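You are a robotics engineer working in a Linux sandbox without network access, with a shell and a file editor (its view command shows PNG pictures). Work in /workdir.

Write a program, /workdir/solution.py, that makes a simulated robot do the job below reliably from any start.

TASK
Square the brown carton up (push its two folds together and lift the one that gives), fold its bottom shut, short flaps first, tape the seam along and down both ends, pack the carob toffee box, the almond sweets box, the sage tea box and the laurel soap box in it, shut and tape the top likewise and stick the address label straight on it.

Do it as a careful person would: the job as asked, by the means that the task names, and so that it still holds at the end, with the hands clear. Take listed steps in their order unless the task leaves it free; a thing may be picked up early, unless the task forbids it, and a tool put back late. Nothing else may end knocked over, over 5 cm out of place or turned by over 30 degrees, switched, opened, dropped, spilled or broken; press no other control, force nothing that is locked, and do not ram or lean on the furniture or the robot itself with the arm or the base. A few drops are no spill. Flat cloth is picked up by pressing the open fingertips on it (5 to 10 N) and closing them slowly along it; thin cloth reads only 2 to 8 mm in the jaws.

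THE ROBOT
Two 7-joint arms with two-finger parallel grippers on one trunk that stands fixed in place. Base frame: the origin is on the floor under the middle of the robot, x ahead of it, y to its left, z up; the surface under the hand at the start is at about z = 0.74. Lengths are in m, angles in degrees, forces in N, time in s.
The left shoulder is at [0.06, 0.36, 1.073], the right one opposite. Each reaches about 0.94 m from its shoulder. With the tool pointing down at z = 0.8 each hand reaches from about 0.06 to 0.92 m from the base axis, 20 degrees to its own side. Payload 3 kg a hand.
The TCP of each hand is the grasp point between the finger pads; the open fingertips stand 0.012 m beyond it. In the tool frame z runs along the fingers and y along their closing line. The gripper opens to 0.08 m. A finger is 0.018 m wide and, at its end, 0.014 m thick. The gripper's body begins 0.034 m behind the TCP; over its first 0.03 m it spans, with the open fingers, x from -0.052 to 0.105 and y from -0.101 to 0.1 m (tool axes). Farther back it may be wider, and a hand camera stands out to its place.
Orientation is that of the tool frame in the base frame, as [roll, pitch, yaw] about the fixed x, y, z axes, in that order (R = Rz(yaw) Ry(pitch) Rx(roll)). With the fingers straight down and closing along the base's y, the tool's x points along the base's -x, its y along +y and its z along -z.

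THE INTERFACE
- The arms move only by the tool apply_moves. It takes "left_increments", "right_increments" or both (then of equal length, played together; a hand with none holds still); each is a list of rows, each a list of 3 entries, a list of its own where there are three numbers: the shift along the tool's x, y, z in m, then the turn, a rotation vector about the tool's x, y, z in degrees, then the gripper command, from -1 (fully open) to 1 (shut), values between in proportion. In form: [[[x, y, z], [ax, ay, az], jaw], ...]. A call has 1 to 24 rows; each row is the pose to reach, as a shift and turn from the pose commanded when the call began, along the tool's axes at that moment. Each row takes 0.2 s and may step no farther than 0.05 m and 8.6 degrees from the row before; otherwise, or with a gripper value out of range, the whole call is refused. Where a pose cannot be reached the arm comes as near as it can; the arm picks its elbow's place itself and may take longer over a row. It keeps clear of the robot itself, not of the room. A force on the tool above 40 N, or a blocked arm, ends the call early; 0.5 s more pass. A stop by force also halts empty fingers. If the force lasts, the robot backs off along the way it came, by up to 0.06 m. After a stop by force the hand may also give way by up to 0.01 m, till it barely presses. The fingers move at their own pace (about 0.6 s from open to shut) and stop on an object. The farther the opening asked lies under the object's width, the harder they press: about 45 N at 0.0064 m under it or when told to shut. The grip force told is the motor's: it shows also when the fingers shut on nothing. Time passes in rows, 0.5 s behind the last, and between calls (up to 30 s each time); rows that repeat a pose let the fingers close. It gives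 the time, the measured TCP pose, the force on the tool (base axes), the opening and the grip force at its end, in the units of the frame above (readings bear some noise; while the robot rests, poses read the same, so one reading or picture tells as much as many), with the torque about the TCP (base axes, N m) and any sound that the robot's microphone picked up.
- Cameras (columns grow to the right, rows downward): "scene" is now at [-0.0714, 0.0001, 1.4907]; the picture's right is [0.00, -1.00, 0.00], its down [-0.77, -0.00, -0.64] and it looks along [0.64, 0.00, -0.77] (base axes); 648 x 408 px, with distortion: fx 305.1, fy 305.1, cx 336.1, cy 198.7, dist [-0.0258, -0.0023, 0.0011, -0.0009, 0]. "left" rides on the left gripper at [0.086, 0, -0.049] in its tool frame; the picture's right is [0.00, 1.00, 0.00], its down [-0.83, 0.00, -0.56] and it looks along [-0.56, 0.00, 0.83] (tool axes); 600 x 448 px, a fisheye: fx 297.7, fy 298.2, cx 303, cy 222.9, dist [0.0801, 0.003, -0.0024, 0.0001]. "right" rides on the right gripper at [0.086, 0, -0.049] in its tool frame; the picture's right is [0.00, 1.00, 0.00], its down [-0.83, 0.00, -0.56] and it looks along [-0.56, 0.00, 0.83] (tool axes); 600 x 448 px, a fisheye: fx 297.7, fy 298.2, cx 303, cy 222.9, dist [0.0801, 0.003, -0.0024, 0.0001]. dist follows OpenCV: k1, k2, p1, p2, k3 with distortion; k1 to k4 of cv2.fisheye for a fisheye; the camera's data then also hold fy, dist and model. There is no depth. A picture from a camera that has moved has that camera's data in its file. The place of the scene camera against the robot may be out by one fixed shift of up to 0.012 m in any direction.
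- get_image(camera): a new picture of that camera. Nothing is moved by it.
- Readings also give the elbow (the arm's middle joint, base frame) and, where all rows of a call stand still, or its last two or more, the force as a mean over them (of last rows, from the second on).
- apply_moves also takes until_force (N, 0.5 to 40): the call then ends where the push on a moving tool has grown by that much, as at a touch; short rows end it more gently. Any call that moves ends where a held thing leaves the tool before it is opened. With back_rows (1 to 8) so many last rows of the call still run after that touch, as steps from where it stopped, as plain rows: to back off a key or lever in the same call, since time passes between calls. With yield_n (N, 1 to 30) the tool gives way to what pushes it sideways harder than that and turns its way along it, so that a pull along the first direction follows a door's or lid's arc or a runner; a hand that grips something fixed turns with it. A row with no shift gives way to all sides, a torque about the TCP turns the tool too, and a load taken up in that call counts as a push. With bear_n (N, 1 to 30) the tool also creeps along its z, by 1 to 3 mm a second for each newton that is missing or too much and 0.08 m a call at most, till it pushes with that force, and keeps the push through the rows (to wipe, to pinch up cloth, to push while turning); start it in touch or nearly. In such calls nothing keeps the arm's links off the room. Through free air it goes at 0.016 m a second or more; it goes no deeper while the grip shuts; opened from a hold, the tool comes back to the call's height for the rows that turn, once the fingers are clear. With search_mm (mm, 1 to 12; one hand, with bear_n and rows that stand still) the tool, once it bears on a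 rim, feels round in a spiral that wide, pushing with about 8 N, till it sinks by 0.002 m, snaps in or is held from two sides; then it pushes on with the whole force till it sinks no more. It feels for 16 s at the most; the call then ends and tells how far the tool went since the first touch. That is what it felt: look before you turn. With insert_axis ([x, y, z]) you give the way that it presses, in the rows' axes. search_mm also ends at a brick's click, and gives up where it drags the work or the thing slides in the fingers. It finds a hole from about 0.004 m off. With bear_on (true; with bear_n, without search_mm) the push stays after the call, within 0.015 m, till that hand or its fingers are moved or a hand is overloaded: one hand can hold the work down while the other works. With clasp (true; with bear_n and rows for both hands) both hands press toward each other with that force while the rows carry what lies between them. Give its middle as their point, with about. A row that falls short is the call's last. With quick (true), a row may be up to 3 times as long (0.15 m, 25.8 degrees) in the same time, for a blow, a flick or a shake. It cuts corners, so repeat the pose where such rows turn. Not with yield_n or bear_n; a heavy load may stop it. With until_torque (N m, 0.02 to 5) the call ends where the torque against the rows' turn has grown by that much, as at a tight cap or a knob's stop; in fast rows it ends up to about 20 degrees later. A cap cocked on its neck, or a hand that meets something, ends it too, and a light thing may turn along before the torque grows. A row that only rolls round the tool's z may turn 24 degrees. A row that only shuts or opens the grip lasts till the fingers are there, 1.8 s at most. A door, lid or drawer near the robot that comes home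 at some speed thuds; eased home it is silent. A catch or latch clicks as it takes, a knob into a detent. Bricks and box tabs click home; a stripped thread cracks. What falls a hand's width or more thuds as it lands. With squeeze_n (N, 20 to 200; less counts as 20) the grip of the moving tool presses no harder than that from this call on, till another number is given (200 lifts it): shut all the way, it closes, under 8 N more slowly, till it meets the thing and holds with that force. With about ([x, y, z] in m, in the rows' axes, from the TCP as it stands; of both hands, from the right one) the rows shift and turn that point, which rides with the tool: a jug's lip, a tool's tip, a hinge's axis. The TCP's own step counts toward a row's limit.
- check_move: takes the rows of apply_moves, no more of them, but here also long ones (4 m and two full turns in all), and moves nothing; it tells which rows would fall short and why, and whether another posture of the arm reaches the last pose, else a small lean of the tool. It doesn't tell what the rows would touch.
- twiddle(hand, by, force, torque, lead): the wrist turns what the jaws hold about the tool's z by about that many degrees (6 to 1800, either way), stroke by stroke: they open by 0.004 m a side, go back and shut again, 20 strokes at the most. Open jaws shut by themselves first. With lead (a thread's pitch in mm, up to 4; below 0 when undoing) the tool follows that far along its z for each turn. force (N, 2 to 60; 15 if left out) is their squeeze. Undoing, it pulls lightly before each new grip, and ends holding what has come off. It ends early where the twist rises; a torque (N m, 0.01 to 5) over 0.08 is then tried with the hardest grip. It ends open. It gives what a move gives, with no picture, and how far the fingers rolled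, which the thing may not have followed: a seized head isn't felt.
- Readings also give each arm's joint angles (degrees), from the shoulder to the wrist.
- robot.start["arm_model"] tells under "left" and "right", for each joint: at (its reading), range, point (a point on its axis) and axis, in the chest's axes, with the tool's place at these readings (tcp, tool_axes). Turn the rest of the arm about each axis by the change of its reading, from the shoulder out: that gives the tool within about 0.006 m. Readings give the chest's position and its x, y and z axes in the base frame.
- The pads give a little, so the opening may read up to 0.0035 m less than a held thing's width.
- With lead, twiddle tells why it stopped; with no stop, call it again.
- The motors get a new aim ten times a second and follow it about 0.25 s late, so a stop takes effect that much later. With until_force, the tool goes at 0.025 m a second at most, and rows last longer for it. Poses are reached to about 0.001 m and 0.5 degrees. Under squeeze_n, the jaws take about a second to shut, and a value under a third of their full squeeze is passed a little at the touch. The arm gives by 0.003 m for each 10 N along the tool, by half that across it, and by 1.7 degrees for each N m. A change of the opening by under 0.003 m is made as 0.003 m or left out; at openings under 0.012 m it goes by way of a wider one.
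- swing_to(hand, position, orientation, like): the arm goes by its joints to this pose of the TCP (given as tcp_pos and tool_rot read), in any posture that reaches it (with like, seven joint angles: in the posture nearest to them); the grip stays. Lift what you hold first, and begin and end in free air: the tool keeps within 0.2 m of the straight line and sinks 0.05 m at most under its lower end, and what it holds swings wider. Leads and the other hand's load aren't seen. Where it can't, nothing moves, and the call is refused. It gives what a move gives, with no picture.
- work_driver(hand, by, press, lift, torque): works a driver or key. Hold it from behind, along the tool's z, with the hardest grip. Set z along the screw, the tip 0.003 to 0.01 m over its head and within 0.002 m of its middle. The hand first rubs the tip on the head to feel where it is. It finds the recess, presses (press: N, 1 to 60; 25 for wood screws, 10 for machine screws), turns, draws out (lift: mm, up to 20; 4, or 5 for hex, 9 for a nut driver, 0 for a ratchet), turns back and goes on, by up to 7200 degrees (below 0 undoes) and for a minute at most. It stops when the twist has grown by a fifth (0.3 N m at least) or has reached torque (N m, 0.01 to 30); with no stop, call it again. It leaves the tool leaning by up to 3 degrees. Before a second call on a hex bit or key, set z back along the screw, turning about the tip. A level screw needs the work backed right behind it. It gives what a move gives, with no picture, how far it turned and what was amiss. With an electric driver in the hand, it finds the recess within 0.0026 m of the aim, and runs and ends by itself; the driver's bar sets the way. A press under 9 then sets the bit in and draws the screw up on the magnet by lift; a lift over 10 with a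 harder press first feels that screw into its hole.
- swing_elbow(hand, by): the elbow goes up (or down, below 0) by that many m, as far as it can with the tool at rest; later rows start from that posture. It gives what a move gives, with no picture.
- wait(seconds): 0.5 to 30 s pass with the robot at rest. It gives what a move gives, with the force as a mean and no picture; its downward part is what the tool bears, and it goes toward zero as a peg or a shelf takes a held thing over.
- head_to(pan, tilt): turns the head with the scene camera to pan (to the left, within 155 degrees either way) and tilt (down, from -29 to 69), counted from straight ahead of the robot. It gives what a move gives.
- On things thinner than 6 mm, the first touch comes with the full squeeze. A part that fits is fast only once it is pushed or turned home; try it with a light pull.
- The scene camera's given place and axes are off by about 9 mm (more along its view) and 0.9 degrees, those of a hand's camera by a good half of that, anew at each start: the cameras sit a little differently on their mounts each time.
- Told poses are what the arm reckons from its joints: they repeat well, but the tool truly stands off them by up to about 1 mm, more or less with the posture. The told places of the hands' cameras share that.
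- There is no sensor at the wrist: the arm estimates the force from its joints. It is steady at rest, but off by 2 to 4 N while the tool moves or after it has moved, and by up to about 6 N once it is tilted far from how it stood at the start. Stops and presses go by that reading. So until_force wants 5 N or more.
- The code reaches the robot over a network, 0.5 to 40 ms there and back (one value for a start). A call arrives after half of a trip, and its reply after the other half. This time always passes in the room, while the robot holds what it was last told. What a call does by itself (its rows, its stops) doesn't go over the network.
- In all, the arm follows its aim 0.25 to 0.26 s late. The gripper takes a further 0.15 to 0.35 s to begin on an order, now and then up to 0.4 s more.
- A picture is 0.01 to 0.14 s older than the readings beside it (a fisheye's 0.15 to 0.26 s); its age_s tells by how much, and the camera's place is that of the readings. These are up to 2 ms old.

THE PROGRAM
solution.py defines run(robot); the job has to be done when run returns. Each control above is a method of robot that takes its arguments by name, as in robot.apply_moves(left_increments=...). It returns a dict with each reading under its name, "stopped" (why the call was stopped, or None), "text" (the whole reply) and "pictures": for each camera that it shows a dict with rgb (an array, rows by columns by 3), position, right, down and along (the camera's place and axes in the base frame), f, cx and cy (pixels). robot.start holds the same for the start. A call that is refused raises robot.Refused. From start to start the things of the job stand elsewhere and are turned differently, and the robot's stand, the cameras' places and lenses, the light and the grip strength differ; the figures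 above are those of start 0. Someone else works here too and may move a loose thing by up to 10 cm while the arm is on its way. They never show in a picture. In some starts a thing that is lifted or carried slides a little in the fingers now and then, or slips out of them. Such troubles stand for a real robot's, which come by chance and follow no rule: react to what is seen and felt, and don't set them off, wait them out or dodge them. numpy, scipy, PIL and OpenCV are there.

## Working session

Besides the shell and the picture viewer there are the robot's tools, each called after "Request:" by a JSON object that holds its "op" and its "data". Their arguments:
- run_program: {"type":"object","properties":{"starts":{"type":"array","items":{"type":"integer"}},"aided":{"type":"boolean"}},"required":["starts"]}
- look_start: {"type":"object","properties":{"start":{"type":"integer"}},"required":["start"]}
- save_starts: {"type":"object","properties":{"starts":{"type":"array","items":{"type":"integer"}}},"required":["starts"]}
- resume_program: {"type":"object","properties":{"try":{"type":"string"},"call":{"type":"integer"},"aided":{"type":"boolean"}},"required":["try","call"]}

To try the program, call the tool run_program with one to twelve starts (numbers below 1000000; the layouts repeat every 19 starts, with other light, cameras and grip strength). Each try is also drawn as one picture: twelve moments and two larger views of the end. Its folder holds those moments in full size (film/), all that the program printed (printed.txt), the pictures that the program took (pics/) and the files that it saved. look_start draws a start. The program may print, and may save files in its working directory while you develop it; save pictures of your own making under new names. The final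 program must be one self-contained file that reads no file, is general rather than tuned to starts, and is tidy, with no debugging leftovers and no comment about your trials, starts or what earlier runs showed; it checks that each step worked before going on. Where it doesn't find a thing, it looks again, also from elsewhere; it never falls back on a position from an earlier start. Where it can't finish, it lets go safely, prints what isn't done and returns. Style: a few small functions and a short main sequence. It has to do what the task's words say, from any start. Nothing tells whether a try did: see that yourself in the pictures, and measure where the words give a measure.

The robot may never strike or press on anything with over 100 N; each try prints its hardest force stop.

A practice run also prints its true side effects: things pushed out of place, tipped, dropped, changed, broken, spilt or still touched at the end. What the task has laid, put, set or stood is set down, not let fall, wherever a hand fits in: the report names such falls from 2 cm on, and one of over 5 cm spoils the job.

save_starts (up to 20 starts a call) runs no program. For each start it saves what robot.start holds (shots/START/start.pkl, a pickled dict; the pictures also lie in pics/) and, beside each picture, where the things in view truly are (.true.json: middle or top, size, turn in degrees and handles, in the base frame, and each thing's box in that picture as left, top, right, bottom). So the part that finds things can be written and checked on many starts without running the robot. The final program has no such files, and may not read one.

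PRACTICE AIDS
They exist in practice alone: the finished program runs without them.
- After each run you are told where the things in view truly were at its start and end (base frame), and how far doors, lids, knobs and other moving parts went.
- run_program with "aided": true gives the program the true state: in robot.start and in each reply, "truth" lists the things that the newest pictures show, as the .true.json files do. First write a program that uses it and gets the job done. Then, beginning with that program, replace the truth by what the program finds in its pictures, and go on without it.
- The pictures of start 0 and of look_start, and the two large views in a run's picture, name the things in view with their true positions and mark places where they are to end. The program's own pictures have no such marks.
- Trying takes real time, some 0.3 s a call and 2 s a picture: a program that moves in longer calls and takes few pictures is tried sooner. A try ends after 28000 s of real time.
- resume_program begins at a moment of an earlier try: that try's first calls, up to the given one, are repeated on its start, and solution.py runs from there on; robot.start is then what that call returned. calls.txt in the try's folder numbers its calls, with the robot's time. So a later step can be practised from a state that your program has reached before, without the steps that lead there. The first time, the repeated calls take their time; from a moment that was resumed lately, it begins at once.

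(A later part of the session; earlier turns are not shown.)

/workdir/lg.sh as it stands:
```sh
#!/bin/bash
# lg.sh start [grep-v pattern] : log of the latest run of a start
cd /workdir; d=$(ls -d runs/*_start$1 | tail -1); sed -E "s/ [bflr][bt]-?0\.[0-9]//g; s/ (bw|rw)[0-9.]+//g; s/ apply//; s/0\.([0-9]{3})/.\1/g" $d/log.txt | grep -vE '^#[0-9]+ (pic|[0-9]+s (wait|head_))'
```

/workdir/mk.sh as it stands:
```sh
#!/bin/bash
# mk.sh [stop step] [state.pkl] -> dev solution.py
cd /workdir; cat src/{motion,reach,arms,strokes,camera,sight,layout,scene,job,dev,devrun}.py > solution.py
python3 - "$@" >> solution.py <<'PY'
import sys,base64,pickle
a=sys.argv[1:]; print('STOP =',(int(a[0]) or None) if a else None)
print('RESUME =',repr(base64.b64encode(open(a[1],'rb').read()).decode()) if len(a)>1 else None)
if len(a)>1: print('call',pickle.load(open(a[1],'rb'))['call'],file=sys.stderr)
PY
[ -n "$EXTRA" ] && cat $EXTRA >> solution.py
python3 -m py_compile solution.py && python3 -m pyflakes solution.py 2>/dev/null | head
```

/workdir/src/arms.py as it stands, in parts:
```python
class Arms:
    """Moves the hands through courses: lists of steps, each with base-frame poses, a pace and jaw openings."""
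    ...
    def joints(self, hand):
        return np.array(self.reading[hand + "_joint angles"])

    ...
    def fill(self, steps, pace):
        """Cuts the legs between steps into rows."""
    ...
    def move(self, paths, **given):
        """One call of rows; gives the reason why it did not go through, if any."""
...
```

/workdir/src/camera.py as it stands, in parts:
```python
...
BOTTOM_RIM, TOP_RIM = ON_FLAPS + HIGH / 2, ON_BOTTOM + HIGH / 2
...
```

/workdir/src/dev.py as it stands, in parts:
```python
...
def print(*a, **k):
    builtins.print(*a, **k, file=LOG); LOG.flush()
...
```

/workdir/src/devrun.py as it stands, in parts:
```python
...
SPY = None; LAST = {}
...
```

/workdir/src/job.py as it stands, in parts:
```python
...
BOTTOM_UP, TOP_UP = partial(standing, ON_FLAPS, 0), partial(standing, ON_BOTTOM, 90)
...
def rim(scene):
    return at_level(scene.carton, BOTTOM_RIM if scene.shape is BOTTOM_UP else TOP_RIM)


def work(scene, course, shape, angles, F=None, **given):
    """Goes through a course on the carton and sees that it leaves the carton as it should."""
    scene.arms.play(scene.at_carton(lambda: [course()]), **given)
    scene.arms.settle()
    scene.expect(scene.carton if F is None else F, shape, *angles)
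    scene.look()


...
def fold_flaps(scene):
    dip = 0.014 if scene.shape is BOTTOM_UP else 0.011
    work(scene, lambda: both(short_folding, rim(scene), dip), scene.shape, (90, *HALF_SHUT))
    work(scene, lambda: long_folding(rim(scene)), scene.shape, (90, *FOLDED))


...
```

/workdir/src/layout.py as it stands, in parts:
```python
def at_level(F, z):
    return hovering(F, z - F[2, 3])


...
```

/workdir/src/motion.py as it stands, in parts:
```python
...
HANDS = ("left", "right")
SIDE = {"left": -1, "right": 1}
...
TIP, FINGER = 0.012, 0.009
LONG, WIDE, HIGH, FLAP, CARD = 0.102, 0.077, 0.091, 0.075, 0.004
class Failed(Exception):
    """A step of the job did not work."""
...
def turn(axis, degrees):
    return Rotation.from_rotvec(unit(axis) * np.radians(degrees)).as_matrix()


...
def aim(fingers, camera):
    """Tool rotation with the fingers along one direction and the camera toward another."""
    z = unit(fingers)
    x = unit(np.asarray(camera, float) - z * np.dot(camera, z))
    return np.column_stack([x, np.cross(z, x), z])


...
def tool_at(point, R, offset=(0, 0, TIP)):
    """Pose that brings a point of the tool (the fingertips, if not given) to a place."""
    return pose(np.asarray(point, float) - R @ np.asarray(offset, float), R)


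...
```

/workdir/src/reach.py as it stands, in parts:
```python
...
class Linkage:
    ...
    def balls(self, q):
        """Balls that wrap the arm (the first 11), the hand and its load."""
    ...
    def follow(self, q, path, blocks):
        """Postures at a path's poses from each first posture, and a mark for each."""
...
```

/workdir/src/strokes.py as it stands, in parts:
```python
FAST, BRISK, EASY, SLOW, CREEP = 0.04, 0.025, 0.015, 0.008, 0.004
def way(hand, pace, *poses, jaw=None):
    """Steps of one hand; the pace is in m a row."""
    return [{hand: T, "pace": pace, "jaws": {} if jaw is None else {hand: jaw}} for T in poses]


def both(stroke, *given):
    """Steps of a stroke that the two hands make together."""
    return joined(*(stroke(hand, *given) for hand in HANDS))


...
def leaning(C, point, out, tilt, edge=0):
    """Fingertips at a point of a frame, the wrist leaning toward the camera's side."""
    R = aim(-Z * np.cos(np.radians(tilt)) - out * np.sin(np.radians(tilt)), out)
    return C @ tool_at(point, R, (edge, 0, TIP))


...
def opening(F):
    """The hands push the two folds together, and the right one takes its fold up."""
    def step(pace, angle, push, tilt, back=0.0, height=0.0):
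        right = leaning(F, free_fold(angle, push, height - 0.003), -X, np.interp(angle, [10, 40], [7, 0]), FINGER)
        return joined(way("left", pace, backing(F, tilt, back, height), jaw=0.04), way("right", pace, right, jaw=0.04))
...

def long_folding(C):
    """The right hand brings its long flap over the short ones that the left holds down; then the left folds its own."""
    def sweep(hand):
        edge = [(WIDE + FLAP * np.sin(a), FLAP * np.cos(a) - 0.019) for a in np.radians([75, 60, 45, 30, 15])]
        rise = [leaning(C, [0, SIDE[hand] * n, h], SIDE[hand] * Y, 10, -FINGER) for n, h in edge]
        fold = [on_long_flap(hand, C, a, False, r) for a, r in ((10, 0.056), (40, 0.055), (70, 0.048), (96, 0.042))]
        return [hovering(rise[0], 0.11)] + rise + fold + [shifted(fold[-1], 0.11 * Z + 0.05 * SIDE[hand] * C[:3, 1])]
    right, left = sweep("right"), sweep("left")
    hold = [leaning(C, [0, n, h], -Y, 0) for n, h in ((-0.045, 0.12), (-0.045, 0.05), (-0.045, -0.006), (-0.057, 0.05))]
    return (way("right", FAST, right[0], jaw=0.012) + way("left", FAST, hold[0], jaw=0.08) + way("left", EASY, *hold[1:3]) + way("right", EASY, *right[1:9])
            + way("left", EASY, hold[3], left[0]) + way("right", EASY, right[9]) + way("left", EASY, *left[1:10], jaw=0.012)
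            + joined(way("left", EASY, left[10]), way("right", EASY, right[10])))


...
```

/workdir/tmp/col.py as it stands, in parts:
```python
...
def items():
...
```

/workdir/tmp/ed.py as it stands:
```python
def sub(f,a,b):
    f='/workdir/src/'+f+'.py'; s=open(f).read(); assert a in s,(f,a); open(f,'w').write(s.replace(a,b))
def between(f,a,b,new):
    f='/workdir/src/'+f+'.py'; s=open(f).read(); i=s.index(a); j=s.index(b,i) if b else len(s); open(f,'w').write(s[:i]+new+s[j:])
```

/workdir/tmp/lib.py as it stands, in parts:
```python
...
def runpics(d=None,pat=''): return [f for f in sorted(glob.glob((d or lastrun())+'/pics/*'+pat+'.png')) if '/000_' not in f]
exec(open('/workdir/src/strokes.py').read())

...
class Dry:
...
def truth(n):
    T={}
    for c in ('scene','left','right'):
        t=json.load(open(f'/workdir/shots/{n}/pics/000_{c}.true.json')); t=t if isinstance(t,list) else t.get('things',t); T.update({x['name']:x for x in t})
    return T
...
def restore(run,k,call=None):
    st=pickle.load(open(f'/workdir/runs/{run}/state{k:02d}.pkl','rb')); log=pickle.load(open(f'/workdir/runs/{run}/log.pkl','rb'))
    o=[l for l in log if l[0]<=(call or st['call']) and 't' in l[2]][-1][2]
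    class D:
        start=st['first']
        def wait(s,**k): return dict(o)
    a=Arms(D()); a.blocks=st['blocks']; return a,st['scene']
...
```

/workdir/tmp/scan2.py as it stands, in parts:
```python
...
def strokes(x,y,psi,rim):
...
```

```bash
cd /workdir; ./lg.sh 7 | cut -c1-230
```

```text
STEP 5 fold_flaps call 1 t 330.1
#2 334s L[.585 -.080 1.041] F[-0.4 -0.5 -0.9] w12 bb-45.2 fb-44.9 lw85.8
    [.437, -.091, .861] -145.0 90
#3 337s R[.370 -.229 1.040] F[-1.2 0.0 -1.7] w12 bb-45.2 fb-44.9 lw85.8
    [.437, -.091, .861] -145.0 90
  ready 0 / 1 3.37 l0r0 1s
  look (.476,-.156,-146) [ 87 -42   2 -43  -4] sh0.86 err[-4 1] yaw1.1 tilt90 bb-45 fb-45 lw86 1s
#8 339s L[.585 -.084 1.040] F[1.7 0.2 -1.4] w12 R[.368 -.229 1.039] F[-0.8 0.7 -1.2] w12 bb-45.2 fb-44.9 lw85.8
    [.437, -.091, .861] -145.0 90
#9 340s L[.585 -.083 1.026] F[0.1 -0.4 -0.9] w12 R[.367 -.229 1.026] F[0.1 -0.5 -0.3] w12 bb-45.2 fb-44.9 lw85.8
    [.437, -.091, .861] -145.0 90
#10 341s L[.585 -.084 1.012] F[0.9 0.3 -0.8] w12 R[.368 -.229 1.012] F[-0.9 0.4 -2.0] w12 bb-45.2 fb-44.9 lw85.8
    [.437, -.091, .861] -145.0 90
#11 342s L[.585 -.084 .998] F[1.2 0.6 0.8] w12 R[.367 -.229 .998] F[-0.6 -0.1 -1.4] w12 bb-45.2 fb-44.9 lw85.8
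    [.437, -.091, .861] -145.0 90
#12 342s L[.585 -.083 .985] F[0.4 -0.2 0.4] w12 R[.367 -.230 .985] F[-0.3 0.0 -0.5] w12 bb-45.2 fb-44.9 lw85.8
    [.437, -.091, .861] -145.0 90
#13 343s L[.585 -.084 .971] F[0.2 -0.5 -0.7] w12 R[.367 -.229 .971] F[-0.7 -0.6 -0.3] w12 bb-45.2 fb-44.9 lw85.8
    [.437, -.091, .861] -145.0 90
#14 344s L[.577 -.089 .971] F[0.3 0.3 -0.3] w12 R[.375 -.224 .970] F[-1.5 -1.3 -0.9] w12 bb-45.2 fb-44.9 lw85.8
    [.437, -.091, .861] -145.0 90
#15 344s L[.569 -.094 .970] F[2.6 -0.1 -0.9] w12 R[.384 -.219 .970] F[-0.4 -1.7 -0.7] w12 bb-45.2 fb-44.9 lb1.7 lw85.7 rb2.2
    [.437, -0.09, .862] -145.0 90
#16 345s L[.561 -.100 .971] F[2.5 0.5 -3.2] w12 R[.391 -.213 .970] F[-3.6 -2.0 -0.3] w12 bb-45.1 fb-44.8 lb10.6 lw83.6 rb10.4
    [.432, -.089, .861] -140.0 90
#17 346s L[.552 -.105 .968] F[2.5 2.5 -0.4] w12 R[.400 -.207 .967] F[-0.4 -0.8 -0.6] w12 bb-45.1 fb-44.8 lb3.6 lw55.1 rb4.1
    [.423, -.078, .861] -112.0 90
#18 347s L[.544 -.111 .964] F[1.2 1.7 -2.7] w12 R[.409 -.201 .963] F[-2.3 -2.2 -1.1] w12 bb-45.1 fb-44.8 lb3.3 lw45.6 rb3.8
    [.426, -.083, .861] -102.0 90
#19 348s L[.538 -.116 .955] F[0.1 -0.1 -0.6] w12 R[.415 -.198 .954] F[-1.0 -1.0 -1.9] w12 bb-45.0 fb-44.8 lb2.4 lw39.2 rb2.8
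    [.429, -.093, .862] -94.0 90
#20 349s L[.531 -.120 .947] F[2.2 1.7 1.7] w12 R[.421 -.194 .947] F[-2.8 -0.1 2.3] w12 bb-50.0 fb-50.8 lb2.8 lw33.6 rb2.6
    [.433, -.094, .861] -90.0 90
#21 349s L[.530 -.121 .945] F[3.8 5.4 19.2] w12 R[.426 -.192 .944] F[-5.0 -8.8 26.1] w12 bb-51.7 fb-52.1 lb4.7 lw32.2 rb3.7
    [.436, -.093, .861] -89.0 90
#22 350s L[.530 -.123 .944] F[1.8 1.3 3.4] w12 R[.430 -.191 .944] F[-1.2 -0.9 0.8] w12 bb-53.1 fb-53.6 lb6.6 lw29.6 rb4.0 stopped in row 1 (right hand): the force on the tool passed its limit at 48 N (the readings are from after t
    [0.44, -.093, .861] -89.0 90
run:1503 fold_flaps:1329 work:1298 _play:1519
[] [0.86]
END 25 in fold_flaps Failed('stopped in row 1 (right hand): the force on the tool passed its limit at 48 N (the readings are from after the stop); the commanded pose is now the measured one')
```

```bash
cd /workdir
cat > tmp/t1.py <<'E'
exec(open('/workdir/tmp/lib.py').read())
for run,call in (('055_start7',209),('055_start13',216)):
    a,sc=restore(run,5,call); C=at_level(sc['carton'],BOTTOM_RIM); st=both(short_folding,C,.014); tr={}
    for h in HANDS:
        tr[h],m=a.links[h].follow(a.joints(h)[None],[a.aimed[h]]+[s[h] for s in st],[])
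    B={h:a.links[h].balls(tr[h])[0] for h in HANDS}
    for k in range(4,9):
        l,r=B['left'][k],B['right'][k]; D=np.linalg.norm(l[:,None,:3]-r[None,:,:3],axis=-1)-l[:,None,3]-r[None,:,3]
        print(run,k,tr['left'][0,k].round(),tr['right'][0,k].round(),D[:8].min().round(3),np.unravel_index(D[:8].argmin(),D[:8].shape),D[:,:8].min().round(3),D[8:11,8:11].min().round(3),D[11:,11:].min().round(3))
E
OMP_NUM_THREADS=1 python3 tmp/t1.py
cat > tmp/x1.py <<'E'
def short_folding(hand, C, dip):
    g = SIDE[hand]
    tips = [(-0.02, 0.12, 0), (-0.02, 0.068, 0), (-0.004, 0.067, 0), (0.008, 0.058, 0), (0.018, 0.049, 0), (0.028, 0.037, 2), (0.04, 0.022, 4), (0.05, 0.002, 5),
            (0.052, -dip, 5), (0.048, 0.1, 3)]
    poses = [leaning(C, [g * (LONG - u), 0, h], g * X, tilt, -FINGER) for u, h, tilt in tips]
    return way(hand, FAST, poses[0], jaw=0.04) + way(hand, EASY, *poses[1:8]) + way(hand, 0.005, poses[8]) + way(hand, EASY, poses[9])
def _play(self, steps, **given):
    for (pace, jaws), alike in groupby(steps, lambda step: (step["pace"], step["jaws"])):
        self.opening.update(jaws)
        paths = self.fill(list(alike), pace); n = 1 if pace == EASY and len(paths) == 2 else 24
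        for first in range(0, len(next(iter(paths.values()))), n):
            stopped = self.move({h: path[first:first + n] for h, path in paths.items()}, **given)
            t = SPY.truth['brown carton']; print('   ', t['centre'], t['yaw'], t['tilt'])
            if stopped or SPY.truth['left wall']['now'] < 70: raise Failed(stopped)
Arms.play = _play
E
EXTRA=tmp/x1.py ./mk.sh 6 runs/055_start7/state05.pkl
```

```text
055_start7 4 [ 34.  28.  12.  96.  -7.  57. -97.] [ 18. -19.   7. 156.   3.  42. -13.] 0.02 (np.int64(7), np.int64(9)) 0.058 0.058 0.048
055_start7 5 [ 35.  29.  12.  97.  -7.  54. -95.] [ 17. -14.   8. 155.   3.  39. -12.] 0.003 (np.int64(7), np.int64(9)) 0.031 0.028 0.018
055_start7 6 [ 34.  31.  13.  98.  -5.  52. -97.] [ 17.  -9.   8. 156.   3.  31. -13.] 0.002 (np.int64(7), np.int64(9)) 0.032 0.033 0.006
055_start7 7 [ 35.  33.  13.  98.  -5.  50. -97.] [ 17.  -7.   8. 156.   3.  28. -12.] 0.003 (np.int64(7), np.int64(9)) 0.032 0.033 0.006
055_start7 8 [ 34.  25.  14.  93.  -3.  64. -98.] [ 18. -23.   7. 151.   4.  49. -14.] 0.007 (np.int64(7), np.int64(9)) 0.039 0.043 0.016
055_start13 4 [ 34.  29.  12.  95.  -7.  57. -96.] [  8. -19.  17. 156.   8.  43. -19.] 0.022 (np.int64(7), np.int64(9)) 0.051 0.058 0.048
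055_start13 5 [ 35.  30.  12.  96.  -7.  55. -94.] [  7. -14.  18. 154.   7.  39. -17.] 0.005 (np.int64(7), np.int64(9)) 0.026 0.028 0.018
055_start13 6 [ 35.  32.  13.  97.  -5.  52. -96.] [  7. -10.  18. 156.   7.  31. -17.] 0.004 (np.int64(7), np.int64(9)) 0.027 0.033 0.006
055_start13 7 [ 35.  33.  13.  97.  -5.  51. -96.] [  6.  -7.  18. 156.   6.  28. -16.] 0.005 (np.int64(7), np.int64(9)) 0.028 0.033 0.006
055_start13 8 [ 34.  26.  14.  92.  -3.  64. -97.] [  8. -23.  16. 151.   9.  49. -19.] 0.009 (np.int64(7), np.int64(9)) 0.033 0.043 0.016call 202
```

Request:
{"op": "resume_program", "data": {"try": "055_start7", "call": 202, "aided": true}}

```text
start 7: the program ran to its end; ended at 346 s after 19 calls; force stops 0; side effects: pp carton left bottom is still touched; pp carton right bottom is still touched; picture: runs/057_start7/film.png
truly, at the start (base frame, m): brown carton middle [0.586, -0.197, 0.742], turned 177.0 degrees; carob toffee box middle [0.38, 0.117, 0.756], turned -91.0 degrees; brown carton inside top [0.588, -0.158, 0.818], turned 177.0 degrees; almond sweets box middle [0.371, 0.218, 0.758], turned -93.0 degrees; sage tea box middle [0.556, 0.21, 0.76], turned 173.0 degrees; laurel soap box middle [0.469, 0.004, 0.755], turned -49.0 degrees; address label middle [0.635, 0.08, 0.815], turned -90.0 degrees; brown carton front top flap middle [0.582, -0.281, 0.742], turned to 0.0 degrees (shut 90.0, open 0.0); brown carton back top flap middle [0.432, -0.273, 0.751], turned to 0.0 degrees (shut 90.0, open 0.0); brown carton left top flap middle [0.607, -0.278, 0.748], turned to 0.0 degrees (shut 90.0, open 0.0); brown carton left wall middle [0.611, -0.199, 0.748], turned to 2.0 degrees (shut 90.0, open 0.0); brown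 carton back wall middle [0.436, -0.189, 0.751], turned to 178.0 degrees (shut 90.0, open 0.0); brown carton right wall middle [0.411, -0.188, 0.744], turned to 2.0 degrees (shut 90.0, open 0.0); label feeder middle [0.661, 0.08, 0.777], turned -90.0 degrees; brown carton left bottom flap middle [0.615, -0.119, 0.748], turned to 0.0 degrees (shut 90.0, open 0.0); brown carton front bottom flap middle [0.591, -0.114, 0.742], turned to 0.0 degrees (shut 90.0, open 0.0)
truly, at the end (base frame, m): brown carton middle [0.415, -0.068, 0.861], turned -113.0 degrees; carob toffee box middle [0.48, 0.32, 0.756], turned 0.0 degrees; brown carton inside top [0.486, -0.098, 0.901], turned -113.0 degrees; almond sweets box middle [0.371, 0.218, 0.758], turned -93.0 degrees; sage tea box middle [0.556, 0.21, 0.76], turned 173.0 degrees; laurel soap box middle [0.599, 0.318, 0.755], turned 0.0 degrees; address label middle [0.635, 0.08, 0.815], turned -90.0 degrees; brown carton right bottom flap middle [0.421, -0.222, 0.941], turned to 4.1 degrees (shut 90.0, open 0.0); brown carton left bottom flap middle [0.498, -0.039, 0.941], turned to 3.7 degrees (shut 90.0, open 0.0); brown carton back bottom flap middle [0.528, -0.204, 0.934], turned to -45.1 degrees (shut 90.0, open 0.0); brown carton right wall middle [0.419, -0.224, 0.861], turned to 57.2 degrees (shut 90.0, open 0.0); brown carton left wall middle [0.5, -0.038, 0.861], turned to 57.2 degrees (shut 90.0, open 0.0); brown carton back wall middle [0.503, -0.194, 0.861], turned to 122.8 degrees (shut 90.0, open 0.0); brown carton front bottom flap middle [0.39, -0.058, 0.934], turned to -44.8 degrees (shut 90.0, open 0.0); brown carton right top flap middle [0.419, -0.224, 0.782], turned to -0.0 degrees (shut 90.0, open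 0.0); brown carton left top flap middle [0.5, -0.038, 0.782], turned to 0.0 degrees (shut 90.0, open 0.0)
truly, parts that move: brown carton front top flap turns from 90 (shut) to 0 (open) degrees: 0 at the start, 0 to 0.6 on the way, 0.6 at the end; brown carton back top flap turns from 90 (shut) to 0 (open) degrees: 0 at the start, 0 to 0.5 on the way, 0.5 at the end; brown carton left top flap turns from 90 (shut) to 0 (open) degrees: 0 at the start, 0 to 0 on the way, 0 at the end; brown carton left wall turns from 90 (shut) to 0 (open) degrees: 2 at the start, 2 to 85.8 on the way, 57.2 at the end; brown carton back wall turns from 90 (shut) to 0 (open) degrees: 178 at the start, 94.2 to 178 on the way, 122.8 at the end; brown carton right wall turns from 90 (shut) to 0 (open) degrees: 2 at the start, 2 to 85.8 on the way, 57.2 at the end; brown carton left bottom flap turns from 90 (shut) to 0 (open) degrees: 0 at the start, -0.1 to 8.1 on the way, 3.7 at the end; brown carton front bottom flap turns from 90 (shut) to 0 (open) degrees: 0 at the start, -44.9 to 0 on the way, -44.8 at the end
in fold_flaps Failed(None)
```

```bash
cd /workdir; ./lg.sh 7 | cut -c1-200 | awk '/^    \[/{printf "%s", $0; next}{printf "\n%s", $0}' | sed -E 's/L\[[^]]*\] //; s/R\[[^]]*\] //; s/ w[0-9]+//g' | head -50
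```

```text
STEP 5 fold_flaps call 1 t 330.1
#2 334s F[0.6 -0.6 -1.2] bb-45.2 fb-44.9 lw85.8    [.437, -.091, .861] -145.0 90
#3 337s F[-0.5 -0.5 -1.9] bb-45.2 fb-44.9 lw85.8    [.437, -.091, .861] -145.0 90
  ready 0 / 1 3.55 l0r0 1s
  look (.476,-.156,-146) [ 86 -43   0 -44  -2] sh0.87 err[-4 1] yaw0.6 tilt90 bb-45 fb-45 lw86 1s
#8 340s F[2.0 -0.4 -0.7] F[-0.5 0.2 -2.0] bb-45.2 fb-44.9 lw85.8    [.437, -.091, .861] -145.0 90
#9 341s F[0.1 0.6 -0.4] F[-1.0 -1.0 -0.4] bb-45.2 fb-44.9 lw85.8    [.437, -.091, .861] -145.0 90
#10 341s F[0.5 0.5 -0.9] F[-0.4 0.3 -1.2] bb-45.2 fb-44.9 lw85.8    [.437, -.091, .861] -145.0 90
#11 342s F[0.2 -0.4 -0.1] F[0.1 -0.2 -0.8] bb-45.2 fb-44.9 lw85.8    [.437, -.091, .861] -145.0 90
#12 343s F[0.6 0.0 -1.0] F[-0.1 -0.2 -0.4] bb-45.2 fb-44.9 lw85.8    [.437, -.091, .861] -145.0 90
#13 344s F[1.5 0.5 -0.6] F[-1.4 -0.3 -0.1] bb-45.2 fb-44.9 lw85.8    [.437, -.091, .861] -145.0 90
#14 344s F[1.9 -0.6 -0.1] F[-0.5 0.1 -0.7] bb-45.2 fb-44.9 lw85.7    [.438, -.091, .861] -145.0 90
#15 345s F[1.9 0.1 -1.2] F[-2.8 -1.1 -0.7] bb-45.1 fb-44.8 lb8.1 lw85.3 rb8.4    [.431, -.089, .861] -141.0 90
#16 346s F[0.4 -1.1 1.0] F[-0.7 0.9 -0.5] bb-45.1 fb-44.8 lb3.8 lw57.2 rb4.1    [.415, -.068, .861] -113.0 90
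run:1503 fold_flaps:1329 work:1298 _play:1525
[] [0.87]
END 19 in fold_flaps Failed(None)
```

```bash
cd /workdir; python3 - <<'E'
import json
t=json.load(open('shots/7/pics/000_scene.true.json')); t=t if isinstance(t,list) else t.get('things',t)
for x in t:
    if 'flap' in x['name'] or 'wall' in x['name']: print(x['name'],x.get('size'))
E
python3 - <<'E'
import sys; sys.path.insert(0,'tmp')
from ed import *
between('/workdir/src/strokes.py','def short_folding','def long_folding','''def creasing(hand, C, jaw=0.062):
    """One finger starts a short flap off; the other stands against the flap's side edge, so that the tube cannot fold up."""
    g = SIDE[hand]
    R = turn(Z, 13) @ aim(-Z, g * X)
    tips = [(-0.02, 0.01, 0.12), (-0.02, 0.01, 0.051), (-0.004, 0.01, 0.051), (0, 0, 0.051), (0.01, 0, 0.051), (0.03, 0, 0.044), (0.045, 0, 0.026),
            (0.05, 0, 0.016), (0.04, 0.004, 0.05), (0.02, 0.006, 0.12)]
    poses = [C @ tool_at([g * (LONG - u), g * (0.01 + spare), h], R, (-FINGER, jaw / 2, TIP)) for u, spare, h in tips]
    return way(hand, FAST, poses[0], jaw=jaw) + way(hand, 0.012, *poses[1:])


def short_folding(hand, C, dip):
    g = SIDE[hand]
    tips = [(-0.02, 0.12, 0), (-0.02, 0.051, 0), (0.01, 0.051, 0), (0.03, 0.044, 2), (0.044, 0.026, 4), (0.052, 0.002, 5),
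            (0.052, -dip, 5), (0.048, 0.1, 3)]
    poses = [leaning(C, [g * (LONG - u), 0, h], g * X, tilt, -FINGER) for u, h, tilt in tips]
    return way(hand, FAST, poses[0], jaw=0.03) + way(hand, EASY, *poses[1:6]) + way(hand, 0.005, poses[6]) + way(hand, EASY, poses[7])


''')
sub('/workdir/src/job.py','''    work(scene, lambda: both(short_folding''','''    if scene.shape is BOTTOM_UP:
        work(scene, lambda: both(creasing, rim(scene)), scene.shape, (90, -46, 32, -46, 32))
    work(scene, lambda: both(short_folding''')
E
cat tmp/ed.py; grep -n "def long_folding" src/strokes.py
cat > tmp/x1.py <<'E'
def _play(self, steps, **given):
    for (pace, jaws), alike in groupby(steps, lambda step: (step["pace"], step["jaws"])):
        self.opening.update(jaws)
        paths = self.fill(list(alike), pace); n = 2 if pace in (EASY, .012) and len(paths) == 2 and SPY.n < 60 else 24
        for first in range(0, len(next(iter(paths.values()))), n):
            stopped = self.move({h: path[first:first + n] for h, path in paths.items()}, **given)
            t = SPY.truth['brown carton']; print('   ', t['centre'], t['yaw'], t['tilt'])
            if stopped or SPY.truth['left wall']['now'] < 70: raise Failed(stopped)
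Arms.play = _play
E
EXTRA=tmp/x1.py ./mk.sh 6 runs/055_start7/state05.pkl
```

```text
brown carton front top flap None
brown carton back top flap None
brown carton left top flap None
brown carton left wall None
brown carton back wall None
brown carton right wall None
brown carton left bottom flap None
brown carton front bottom flap None
def sub(f,a,b):
    f='/workdir/src/'+f+'.py'; s=open(f).read(); assert a in s,(f,a); open(f,'w').write(s.replace(a,b))
def between(f,a,b,new):
    f='/workdir/src/'+f+'.py'; s=open(f).read(); i=s.index(a); j=s.index(b,i) if b else len(s); open(f,'w').write(s[:i]+new+s[j:])
144:def long_folding(C):Traceback (most recent call last):
  File "<stdin>", line 3, in <module>
  File "/workdir/tmp/ed.py", line 4, in between
    f='/workdir/src/'+f+'.py'; s=open(f).read(); i=s.index(a); j=s.index(b,i) if b else len(s); open(f,'w').write(s[:i]+new+s[j:])
                                 ~~~~^^^
FileNotFoundError: [Errno 2] No such file or directory: '/workdir/src//workdir/src/strokes.py.py'
call 202
```

Request:
{"op": "resume_program", "data": {"try": "055_start7", "call": 202, "aided": true}}

```text
start 7: the program ran to its end; ended at 344 s after 16 calls; force stops 0; side effects: pp carton left bottom is still touched; pp carton right bottom is still touched; picture: runs/058_start7/film.png
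truly, at the start (base frame, m): brown carton middle [0.586, -0.197, 0.742], turned 177.0 degrees; carob toffee box middle [0.38, 0.117, 0.756], turned -91.0 degrees; brown carton inside top [0.588, -0.158, 0.818], turned 177.0 degrees; almond sweets box middle [0.371, 0.218, 0.758], turned -93.0 degrees; sage tea box middle [0.556, 0.21, 0.76], turned 173.0 degrees; laurel soap box middle [0.469, 0.004, 0.755], turned -49.0 degrees; address label middle [0.635, 0.08, 0.815], turned -90.0 degrees; brown carton front top flap middle [0.582, -0.281, 0.742], turned to 0.0 degrees (shut 90.0, open 0.0); brown carton back top flap middle [0.432, -0.273, 0.751], turned to 0.0 degrees (shut 90.0, open 0.0); brown carton left top flap middle [0.607, -0.278, 0.748], turned to 0.0 degrees (shut 90.0, open 0.0); brown carton left wall middle [0.611, -0.199, 0.748], turned to 2.0 degrees (shut 90.0, open 0.0); brown carton back wall middle [0.436, -0.189, 0.751], turned to 178.0 degrees (shut 90.0, open 0.0); brown carton right wall middle [0.411, -0.188, 0.744], turned to 2.0 degrees (shut 90.0, open 0.0); label feeder middle [0.661, 0.08, 0.777], turned -90.0 degrees; brown carton left bottom flap middle [0.615, -0.119, 0.748], turned to 0.0 degrees (shut 90.0, open 0.0); brown carton front bottom flap middle [0.591, -0.114, 0.742], turned to 0.0 degrees (shut 90.0, open 0.0)
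truly, at the end (base frame, m): brown carton middle [0.445, -0.107, 0.861], turned -105.0 degrees; carob toffee box middle [0.48, 0.32, 0.756], turned 0.0 degrees; brown carton inside top [0.519, -0.126, 0.901], turned -105.0 degrees; almond sweets box middle [0.371, 0.218, 0.758], turned -93.0 degrees; sage tea box middle [0.556, 0.21, 0.76], turned 173.0 degrees; laurel soap box middle [0.599, 0.318, 0.755], turned 0.0 degrees; address label middle [0.635, 0.08, 0.815], turned -90.0 degrees; brown carton left bottom flap middle [0.51, -0.076, 0.941], turned to 4.1 degrees (shut 90.0, open 0.0); brown carton right bottom flap middle [0.459, -0.268, 0.941], turned to 4.2 degrees (shut 90.0, open 0.0); brown carton front bottom flap middle [0.419, -0.1, 0.934], turned to -44.8 degrees (shut 90.0, open 0.0); brown carton left wall middle [0.512, -0.074, 0.861], turned to 45.1 degrees (shut 90.0, open 0.0); brown carton right wall middle [0.457, -0.27, 0.861], turned to 45.1 degrees (shut 90.0, open 0.0); brown carton back bottom flap middle [0.55, -0.244, 0.934], turned to -45.1 degrees (shut 90.0, open 0.0); brown carton back wall middle [0.524, -0.237, 0.861], turned to 134.9 degrees (shut 90.0, open 0.0); brown carton left top flap middle [0.512, -0.074, 0.782], turned to 0.0 degrees (shut 90.0, open 0.0); brown carton right top flap middle [0.457, -0.269, 0.782], turned to -0.0 degrees (shut 90.0, open 0.0)
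truly, parts that move: brown carton front top flap turns from 90 (shut) to 0 (open) degrees: 0 at the start, 0 to 0.6 on the way, 0.6 at the end; brown carton back top flap turns from 90 (shut) to 0 (open) degrees: 0 at the start, 0 to 0.5 on the way, 0.5 at the end; brown carton left top flap turns from 90 (shut) to 0 (open) degrees: 0 at the start, 0 to 0 on the way, 0 at the end; brown carton left wall turns from 90 (shut) to 0 (open) degrees: 2 at the start, 2 to 85.8 on the way, 45.1 at the end; brown carton back wall turns from 90 (shut) to 0 (open) degrees: 178 at the start, 94.2 to 178 on the way, 134.9 at the end; brown carton right wall turns from 90 (shut) to 0 (open) degrees: 2 at the start, 2 to 85.8 on the way, 45.1 at the end; brown carton left bottom flap turns from 90 (shut) to 0 (open) degrees: 0 at the start, -0.1 to 10.1 on the way, 4.1 at the end; brown carton front bottom flap turns from 90 (shut) to 0 (open) degrees: 0 at the start, -44.9 to 0 on the way, -44.8 at the end
in fold_flaps Failed(None)
```

```bash
cd /workdir; ./lg.sh 7 | cut -c1-200 | awk '/^    \[/{printf "%s", $0; next}{printf "\n%s", $0}' | sed -E 's/L\[[^]]*\] //; s/R\[[^]]*\] //; s/ w[0-9]+//g' | head -60
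```

```text
STEP 5 fold_flaps call 1 t 330.1
#2 334s F[0.6 -1.3 -1.4] bb-45.2 fb-44.9 lw85.8    [.437, -.091, .861] -145.0 90
#3 337s F[-0.5 -0.3 -2.1] bb-45.2 fb-44.9 lw85.8    [.437, -.091, .861] -145.0 90
  ready 0 / 1 3.37 l0r0 1s
  look (.476,-.157,-146) [ 87 -42   2 -43  -4] sh0.85 err[-4 1] yaw1.3 tilt90 bb-45 fb-45 lw86 1s
#8 340s F[1.5 -0.5 0.4] F[-0.4 0.3 -1.5] bb-45.2 fb-44.9 lw85.8    [.437, -.091, .861] -145.0 90
#9 340s F[0.7 1.0 -0.1] F[-0.2 -0.4 -0.4] bb-45.2 fb-44.9 lw85.8    [.437, -.091, .861] -145.0 90
#10 341s F[0.6 0.8 -0.3] F[0.2 0.1 -1.6] bb-45.2 fb-44.9 lw85.8    [.437, -.091, .861] -145.0 90
#11 342s F[1.1 -0.3 0.3] F[-0.7 -0.4 -0.7] bb-45.2 fb-44.9 lw85.8    [.437, -.091, .861] -145.0 90
#12 343s F[3.5 1.8 -1.0] F[-3.1 -1.0 0.4] bb-45.1 fb-44.8 lb10.1 lw83.0 rb10.0    [.437, -.097, .861] -140.0 90
#13 344s F[1.3 0.7 -1.2] F[-0.7 -1.2 0.0] bb-45.1 fb-44.8 lb4.2 lw45.1 rb4.2    [.445, -.107, .861] -105.0 90
run:1503 fold_flaps:1329 work:1298 _play:1519
[] [0.85]
END 16 in fold_flaps Failed(None)
```

```bash
cd /workdir; python3 - <<'E' && EXTRA=tmp/x1.py ./mk.sh 6 runs/055_start7/state05.pkl; grep -c creasing solution.py
import sys; sys.path.insert(0,'tmp')
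from ed import *
between('strokes','def short_folding','def long_folding','''def creasing(hand, C, jaw=0.062):
    """One finger starts a short flap off; the other stands against the flap's side edge, so that the tube cannot fold up."""
    g = SIDE[hand]
    R = turn(Z, 13) @ aim(-Z, g * X)
    tips = [(-0.02, 0.01, 0.12), (-0.02, 0.01, 0.051), (-0.004, 0.01, 0.051), (0, 0, 0.051), (0.01, 0, 0.051), (0.03, 0, 0.044), (0.045, 0, 0.026),
            (0.05, 0, 0.016), (0.04, 0.004, 0.05), (0.02, 0.006, 0.12)]
    poses = [C @ tool_at([g * (LONG - u), g * (0.01 + spare), h], R, (-FINGER, jaw / 2, TIP)) for u, spare, h in tips]
    return way(hand, FAST, poses[0], jaw=jaw) + way(hand, 0.012, *poses[1:])


def short_folding(hand, C, dip):
    g = SIDE[hand]
    tips = [(-0.02, 0.12, 0), (-0.02, 0.051, 0), (0.01, 0.051, 0), (0.03, 0.044, 2), (0.044, 0.026, 4), (0.052, 0.002, 5),
            (0.052, -dip, 5), (0.048, 0.1, 3)]
    poses = [leaning(C, [g * (LONG - u), 0, h], g * X, tilt, -FINGER) for u, h, tilt in tips]
    return way(hand, FAST, poses[0], jaw=0.03) + way(hand, EASY, *poses[1:6]) + way(hand, 0.005, poses[6]) + way(hand, EASY, poses[7])


''')
sub('job','''    work(scene, lambda: both(short_folding''','''    if scene.shape is BOTTOM_UP:
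        work(scene, lambda: both(creasing, rim(scene)), scene.shape, (90, -46, 32, -46, 32))
    work(scene, lambda: both(short_folding''')
E
```

```text
2call 202
```

Request:
{"op": "resume_program", "data": {"try": "055_start7", "call": 202, "aided": true}}

```text
start 7: the program ran to its end; ended at 424 s after 87 calls; force stops 0; side effects: none; picture: runs/059_start7/film.png
truly, at the start (base frame, m): brown carton middle [0.586, -0.197, 0.742], turned 177.0 degrees; carob toffee box middle [0.38, 0.117, 0.756], turned -91.0 degrees; brown carton inside top [0.588, -0.158, 0.818], turned 177.0 degrees; almond sweets box middle [0.371, 0.218, 0.758], turned -93.0 degrees; sage tea box middle [0.556, 0.21, 0.76], turned 173.0 degrees; laurel soap box middle [0.469, 0.004, 0.755], turned -49.0 degrees; address label middle [0.635, 0.08, 0.815], turned -90.0 degrees; brown carton front top flap middle [0.582, -0.281, 0.742], turned to 0.0 degrees (shut 90.0, open 0.0); brown carton back top flap middle [0.432, -0.273, 0.751], turned to 0.0 degrees (shut 90.0, open 0.0); brown carton left top flap middle [0.607, -0.278, 0.748], turned to 0.0 degrees (shut 90.0, open 0.0); brown carton left wall middle [0.611, -0.199, 0.748], turned to 2.0 degrees (shut 90.0, open 0.0); brown carton back wall middle [0.436, -0.189, 0.751], turned to 178.0 degrees (shut 90.0, open 0.0); brown carton right wall middle [0.411, -0.188, 0.744], turned to 2.0 degrees (shut 90.0, open 0.0); label feeder middle [0.661, 0.08, 0.777], turned -90.0 degrees; brown carton left bottom flap middle [0.615, -0.119, 0.748], turned to 0.0 degrees (shut 90.0, open 0.0); brown carton front bottom flap middle [0.591, -0.114, 0.742], turned to 0.0 degrees (shut 90.0, open 0.0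)
truly, at the end (base frame, m): brown carton middle [0.436, -0.089, 0.861], turned -142.0 degrees; carob toffee box middle [0.48, 0.32, 0.756], turned 0.0 degrees; almond sweets box middle [0.371, 0.218, 0.758], turned -93.0 degrees; sage tea box middle [0.556, 0.21, 0.76], turned 173.0 degrees; laurel soap box middle [0.599, 0.318, 0.755], turned 0.0 degrees; address label middle [0.635, 0.08, 0.815], turned -90.0 degrees; brown carton back bottom flap middle [0.507, -0.191, 0.932], turned to 49.4 degrees (shut 90.0, open 0.0); brown carton right bottom flap middle [0.431, -0.191, 0.904], turned to 88.6 degrees (shut 90.0, open 0.0); brown carton back wall middle [0.525, -0.214, 0.861], turned to 92.3 degrees (shut 90.0, open 0.0); brown carton right wall middle [0.4, -0.213, 0.861], turned to 87.7 degrees (shut 90.0, open 0.0); brown carton front bottom flap middle [0.451, -0.109, 0.936], turned to 41.9 degrees (shut 90.0, open 0.0); brown carton left bottom flap middle [0.53, -0.111, 0.904], turned to 88.4 degrees (shut 90.0, open 0.0); red tape gun middle [0.544, -0.556, 0.769], turned 10.0 degrees; brown carton back top flap middle [0.524, -0.213, 0.778], turned to 2.0 degrees (shut 90.0, open 0.0); brown carton right top flap middle [0.399, -0.213, 0.782], turned to -0.0 degrees (shut 90.0, open 0.0)
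truly, parts that move: brown carton front top flap turns from 90 (shut) to 0 (open) degrees: 0 at the start, -2.5 to 4.8 on the way, -0.7 at the end; brown carton back top flap turns from 90 (shut) to 0 (open) degrees: 0 at the start, -0.3 to 6.8 on the way, 2 at the end; brown carton left top flap turns from 90 (shut) to 0 (open) degrees: 0 at the start, 0 to 0 on the way, 0 at the end; brown carton left wall turns from 90 (shut) to 0 (open) degrees: 2 at the start, 2 to 101.4 on the way, 87.7 at the end; brown carton back wall turns from 90 (shut) to 0 (open) degrees: 178 at the start, 78.6 to 178 on the way, 92.3 at the end; brown carton right wall turns from 90 (shut) to 0 (open) degrees: 2 at the start, 2 to 101.4 on the way, 87.7 at the end; brown carton left bottom flap turns from 90 (shut) to 0 (open) degrees: 0 at the start, -0.1 to 107.3 on the way, 88.4 at the end; brown carton front bottom flap turns from 90 (shut) to 0 (open) degrees: 0 at the start, -44.9 to 90.3 on the way, 41.9 at the end
DONE
```

```bash
cd /workdir; ./lg.sh 7 | cut -c1-200 | awk '/^    \[/{printf "%s", $0; next}{printf "\n%s", $0}' | sed -E 's/L\[[^]]*\] //; s/R\[[^]]*\] //; s/ w[0-9]+//g' | head -60
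```

```text
STEP 5 fold_flaps call 1 t 330.1
#2 334s F[-0.5 -0.6 -1.9] bb-45.2 fb-44.9 lw85.8    [.437, -.091, .861] -145.0 90
#3 336s F[0.3 0.4 -1.9] bb-45.2 fb-44.9 lw85.8    [.437, -.091, .861] -145.0 90
  ready 0 / 1 3.61 l0r0 1s
  look (.476,-.155,-145) [ 86 -38   4 -45   1] sh0.93 err[-5 2] yaw0.2 tilt90 bb-45 fb-45 lw86 1s
#8 339s F[1.6 0.3 -0.3] F[-0.5 0.1 -0.7] bb-45.2 fb-44.9 lw85.8    [.437, -.091, .861] -145.0 90
#9 340s F[0.0 -0.9 -0.7] F[0.6 -1.0 -0.2] bb-45.2 fb-44.9 lw85.8    [.437, -.091, .861] -145.0 90
#10 341s F[0.6 0.0 -0.3] F[0.2 -0.2 -1.3] bb-45.2 fb-44.9 lw85.8    [.437, -.091, .861] -145.0 90
#11 342s F[0.3 -0.8 -0.2] F[-0.1 -0.2 -1.0] bb-45.2 fb-44.9 lw85.8    [.437, -.091, .861] -145.0 90
#12 343s F[1.4 -0.2 -1.0] F[-0.3 -0.3 -0.7] bb-45.2 fb-44.9 lw85.8    [.437, -.091, .861] -145.0 90
#13 344s F[3.5 0.4 -1.9] F[-3.1 -3.8 -1.4] bb-45.2 fb-44.9 lb8.9 lw100.4 rb8.7    [.426, -.098, .862] -149.0 90
#14 345s F[4.1 2.7 1.8] F[-2.8 -2.3 1.8] bb-45.2 fb-44.8 lb28.9 lw101.4 rb29.3    [.425, -.098, .861] -149.0 90
#15 346s F[2.5 -0.3 4.6] F[-1.7 0.1 3.3] bb-45.2 fb-44.8 lb53.8 lw101.4 rb54.3    [.425, -.098, .861] -149.0 90
#16 347s F[1.0 1.6 1.2] F[-1.7 -3.7 0.4] bb-45.1 fb-44.8 lb55.6 lw100.5 rb55.5    [.425, -.098, .861] -148.0 90
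#17 348s F[1.3 -1.1 -0.1] F[-0.6 -1.1 -1.8] bb-45.1 fb-44.8 lb35.6 lw100.4 rb35.5    [.424, -.099, .861] -147.0 90
#18 349s F[0.7 -1.0 -1.6] F[-1.1 -0.7 -1.6] bb-45.1 fb-44.8 lb28.9 lw88.7 rb28.9    [0.43, -.093, .861] -143.0 90
#19 350s F[0.0 0.8 -1.0] F[0.9 0.0 -2.0] bb-45.1 fb-44.8 lb28.9 lw88.7 rb28.9    [0.43, -.093, .861] -143.0 90
#20 351s F[0.7 -0.3 -1.0] F[-0.4 0.2 -1.5] bb-45.1 fb-44.8 lb28.9 lw88.7 rb28.9    [0.43, -.093, .861] -143.0 90
#21 351s F[1.0 0.3 0.0] F[0.6 -0.4 -2.0] bb-45.1 fb-44.8 lb28.9 lw88.7 rb28.9    [0.43, -.093, .861] -143.0 90
  look (.475,-.154,-143) [ 89 -40  35 -44  30] sh0.90 err[-1 1] yaw-0.3 tilt90 bb-45 fb-45 lb29 lw89 rb29 1s
#26 355s F[-0.1 -0.2 -0.4] bb-45.1 fb-44.8 lb28.9 lw88.7 rb28.9    [0.43, -.093, .861] -143.0 90
#27 356s F[0.8 0.2 -1.6] bb-45.1 fb-44.8 lb28.9 lw88.7 rb28.9    [0.43, -.093, .861] -143.0 90
  ready 0 / 1 3.56 r0l0 1s
  look (.476,-.154,-143) [ 89 -43  33 -44  30] sh0.88 err[-0 1] yaw-0.3 tilt90 bb-45 fb-45 lb29 lw89 rb29 1s
#32 358s F[2.1 -1.1 -1.5] F[0.4 -0.2 -0.1] bb-45.1 fb-44.8 lb28.9 lw88.7 rb28.9    [0.43, -.093, .861] -143.0 90
#33 360s F[1.0 1.4 -0.1] F[-0.4 0.0 -1.2] bb-45.1 fb-44.8 lb28.9 lw88.7 rb28.9    [0.43, -.093, .861] -143.0 90
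#34 361s F[0.6 0.0 0.6] F[-1.3 0.7 -1.7] bb-45.1 fb-44.8 lb28.9 lw88.7 rb28.9    [0.43, -.093, .861] -143.0 90
#35 362s F[1.0 -0.6 -1.0] F[-1.3 -0.1 -1.1] bb-45.1 fb-44.8 lb28.9 lw88.7 rb28.9    [0.43, -.093, .861] -143.0 90
#36 363s F[0.6 -0.1 -1.3] F[-0.9 -1.3 -1.8] bb-45.1 fb-44.8 lb28.9 lw88.7 rb28.9    [0.43, -.093, .861] -143.0 90
#37 364s F[1.8 2.1 -1.4] F[-1.5 -2.4 -1.4] bb-45.1 fb-44.8 lb33.0 lw88.6 rb33.5    [.431, -.093, .861] -143.0 90
#38 365s F[0.7 0.7 3.5] F[-1.7 -1.8 2.4] bb-45.1 fb-44.8 lb56.2 lw89.1 rb55.9    [0.43, -.093, .861] -143.0 90
#39 366s F[1.1 -0.6 3.1] F[-0.3 1.0 3.3] bb-45.1 fb-44.8 lb84.0 lw89.1 rb82.9    [0.43, -.093, .861] -143.0 90
#40 367s F[3.2 -0.1 5.8] F[-0.5 0.7 3.2] bb-45.1 fb-44.8 lb107.3 lw89.3 rb105.9    [0.43, -.093, .861] -143.0 90
#41 368s F[3.3 0.1 0.8] F[-1.1 0.2 -0.4] bb-45.1 fb-44.8 lb71.3 lw89.1 rb70.7    [0.43, -.092, .861] -143.0 90
#42 369s F[-0.7 -0.4 -1.5] F[-0.9 -0.3 -1.4] bb-45.1 fb-44.7 lb53.2 lw88.7 rb52.5    [0.43, -.093, .861] -142.0 90
#43 370s F[0.3 0.0 -1.3] F[-0.6 -0.7 -1.4] bb-45.1 fb-44.7 lb53.2 lw88.7 rb52.5    [0.43, -.093, .861] -142.0 90
#44 371s F[0.5 -1.7 -1.2] F[0.3 -2.3 -2.6] bb-45.1 fb-44.7 lb53.2 lw88.7 rb52.5    [0.43, -.093, .861] -142.0 90
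  look (.474,-.153,-143) [ 91 -44  57 -42  55] sh0.85 err[-2 3] yaw0.6 tilt90 bb-45 fb-45 lb53 lw89 rb52 1s
#49 377s F[-1.2 -0.7 -1.0] bb-45.1 fb-44.7 lb53.2 lw88.7 rb52.5    [0.43, -.093, .861] -142.0 90
#50 380s F[-0.1 -0.6 -1.1] bb-45.1 fb-44.7 lb53.2 lw88.7 rb52.5    [0.43, -.093, .861] -142.0 90
  ready 0 / 1 3.24 r0l0 2s
  look (.474,-.151,-142) [ 89 -41  55 -47  52] sh0.93 err[-2 4] yaw0.1 tilt90 bb-45 fb-45 lb53 lw89 rb52 1s
#55 383s F[0.7 -0.4 -2.5] bb-45.1 fb-44.7 lb53.2 lw88.7 rb52.5    [0.43, -.093, .861] -142.0 90
#56 384s F[2.1 0.7 -0.5] bb-45.1 fb-44.7 lb53.2 lw88.7 rb52.5    [0.43, -.093, .861] -142.0 90
#57 385s F[-0.5 -0.2 -1.1] F[0.6 -0.4 -2.6] bb-45.1 fb-44.7 lb53.2 lw88.7 rb52.5    [0.43, -.093, .861] -142.0 90
#58 386s F[0.2 -1.4 0.3] F[0.6 -0.4 -2.6] bb-45.1 fb-44.7 lb53.2 lw88.7 rb52.5    [0.43, -.093, .861] -142.0 90
#59 387s F[0.2 0.9 0.3] F[0.7 -0.4 -2.7] bb-45.0 fb-44.7 lb58.9 lw87.7 rb56.5    [.433, -.091, .861] -142.0 90
#60 388s F[2.3 1.1 2.8] F[0.7 -0.4 -2.7] bb-45.0 fb-44.7 lb80.9 lw86.2 rb78.3    [.438, -.089, .861] -143.0 90
#61 389s F[0.8 0.1 7.5] F[-0.8 -0.6 -1.5] bb-45.0 fb-44.7 ft1.2 lb91.3 lw87.5 rb91.9    [.437, -.088, .861] -143.0 90
#62 390s F[1.4 -0.3 6.7] F[0.2 0.5 -1.3] bb-45.0 fb-44.7 ft1.2 lb91.4 lw87.5 rb91.9    [.437, -.088, .861] -143.0 90
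#63 391s F[1.6 -0.3 6.7] F[-0.1 -0.9 0.2] bb-45.0 fb-44.7 ft1.2 lb91.4 lw87.5 rb91.9    [.437, -.088, .861] -143.0 90
#64 392s F[1.5 0.1 6.5] F[-0.5 -0.4 -0.9] bb-45.0 fb-44.7 ft1.2 lb91.4 lw87.4 rb91.9    [.437, -.088, .861] -143.0 90
#65 392s F[2.6 -0.7 5.3] F[0.2 -1.2 -2.3] bb-45.0 bt1.1 fb-44.7 ft1.2 lb91.4 lw87.4 rb92.0    [.437, -.088, .861] -143.0 90
#66 393s F[2.4 -0.5 5.6] F[-0.4 -0.1 -1.8] bb-45.0 fb-44.7 ft1.2 lb91.4 lw87.4 rb92.0    [.437, -.088, .861] -143.0 90
#67 394s F[2.2 -0.1 5.9] F[1.3 -1.5 -0.7] bb-35.0 fb-44.7 ft1.2 lb91.4 lw87.4 rb91.9    [.437, -.088, .861] -143.0 90
#68 397s F[1.6 -0.3 5.4] F[0.2 -2.1 -1.8] bb-21.0 fb-44.7 ft1.5 lb91.4 lw87.4 rb92.0    [.437, -.088, .861] -143.0 90
#69 399s F[0.2 1.3 4.2] F[0.8 -3.6 -1.1] bb-1.6 fb-44.7 ft1.5 lb91.7 lw87.4 rb92.3    [.436, -.088, .861] -143.0 90
#70 400s F[0.2 1.0 4.4] F[0.9 -1.4 0.7] bb27.8 fb-44.7 ft1.7 lb91.7 lw87.4 rb92.3    [.436, -.088, .861] -143.0 90
#71 400s F[-2.4 2.9 5.3] F[2.3 -5.0 -1.1] bb49.3 fb-44.7 ft1.4 lb91.9 lw87.4 rb92.7    [.436, -.087, .861] -143.0 89
```

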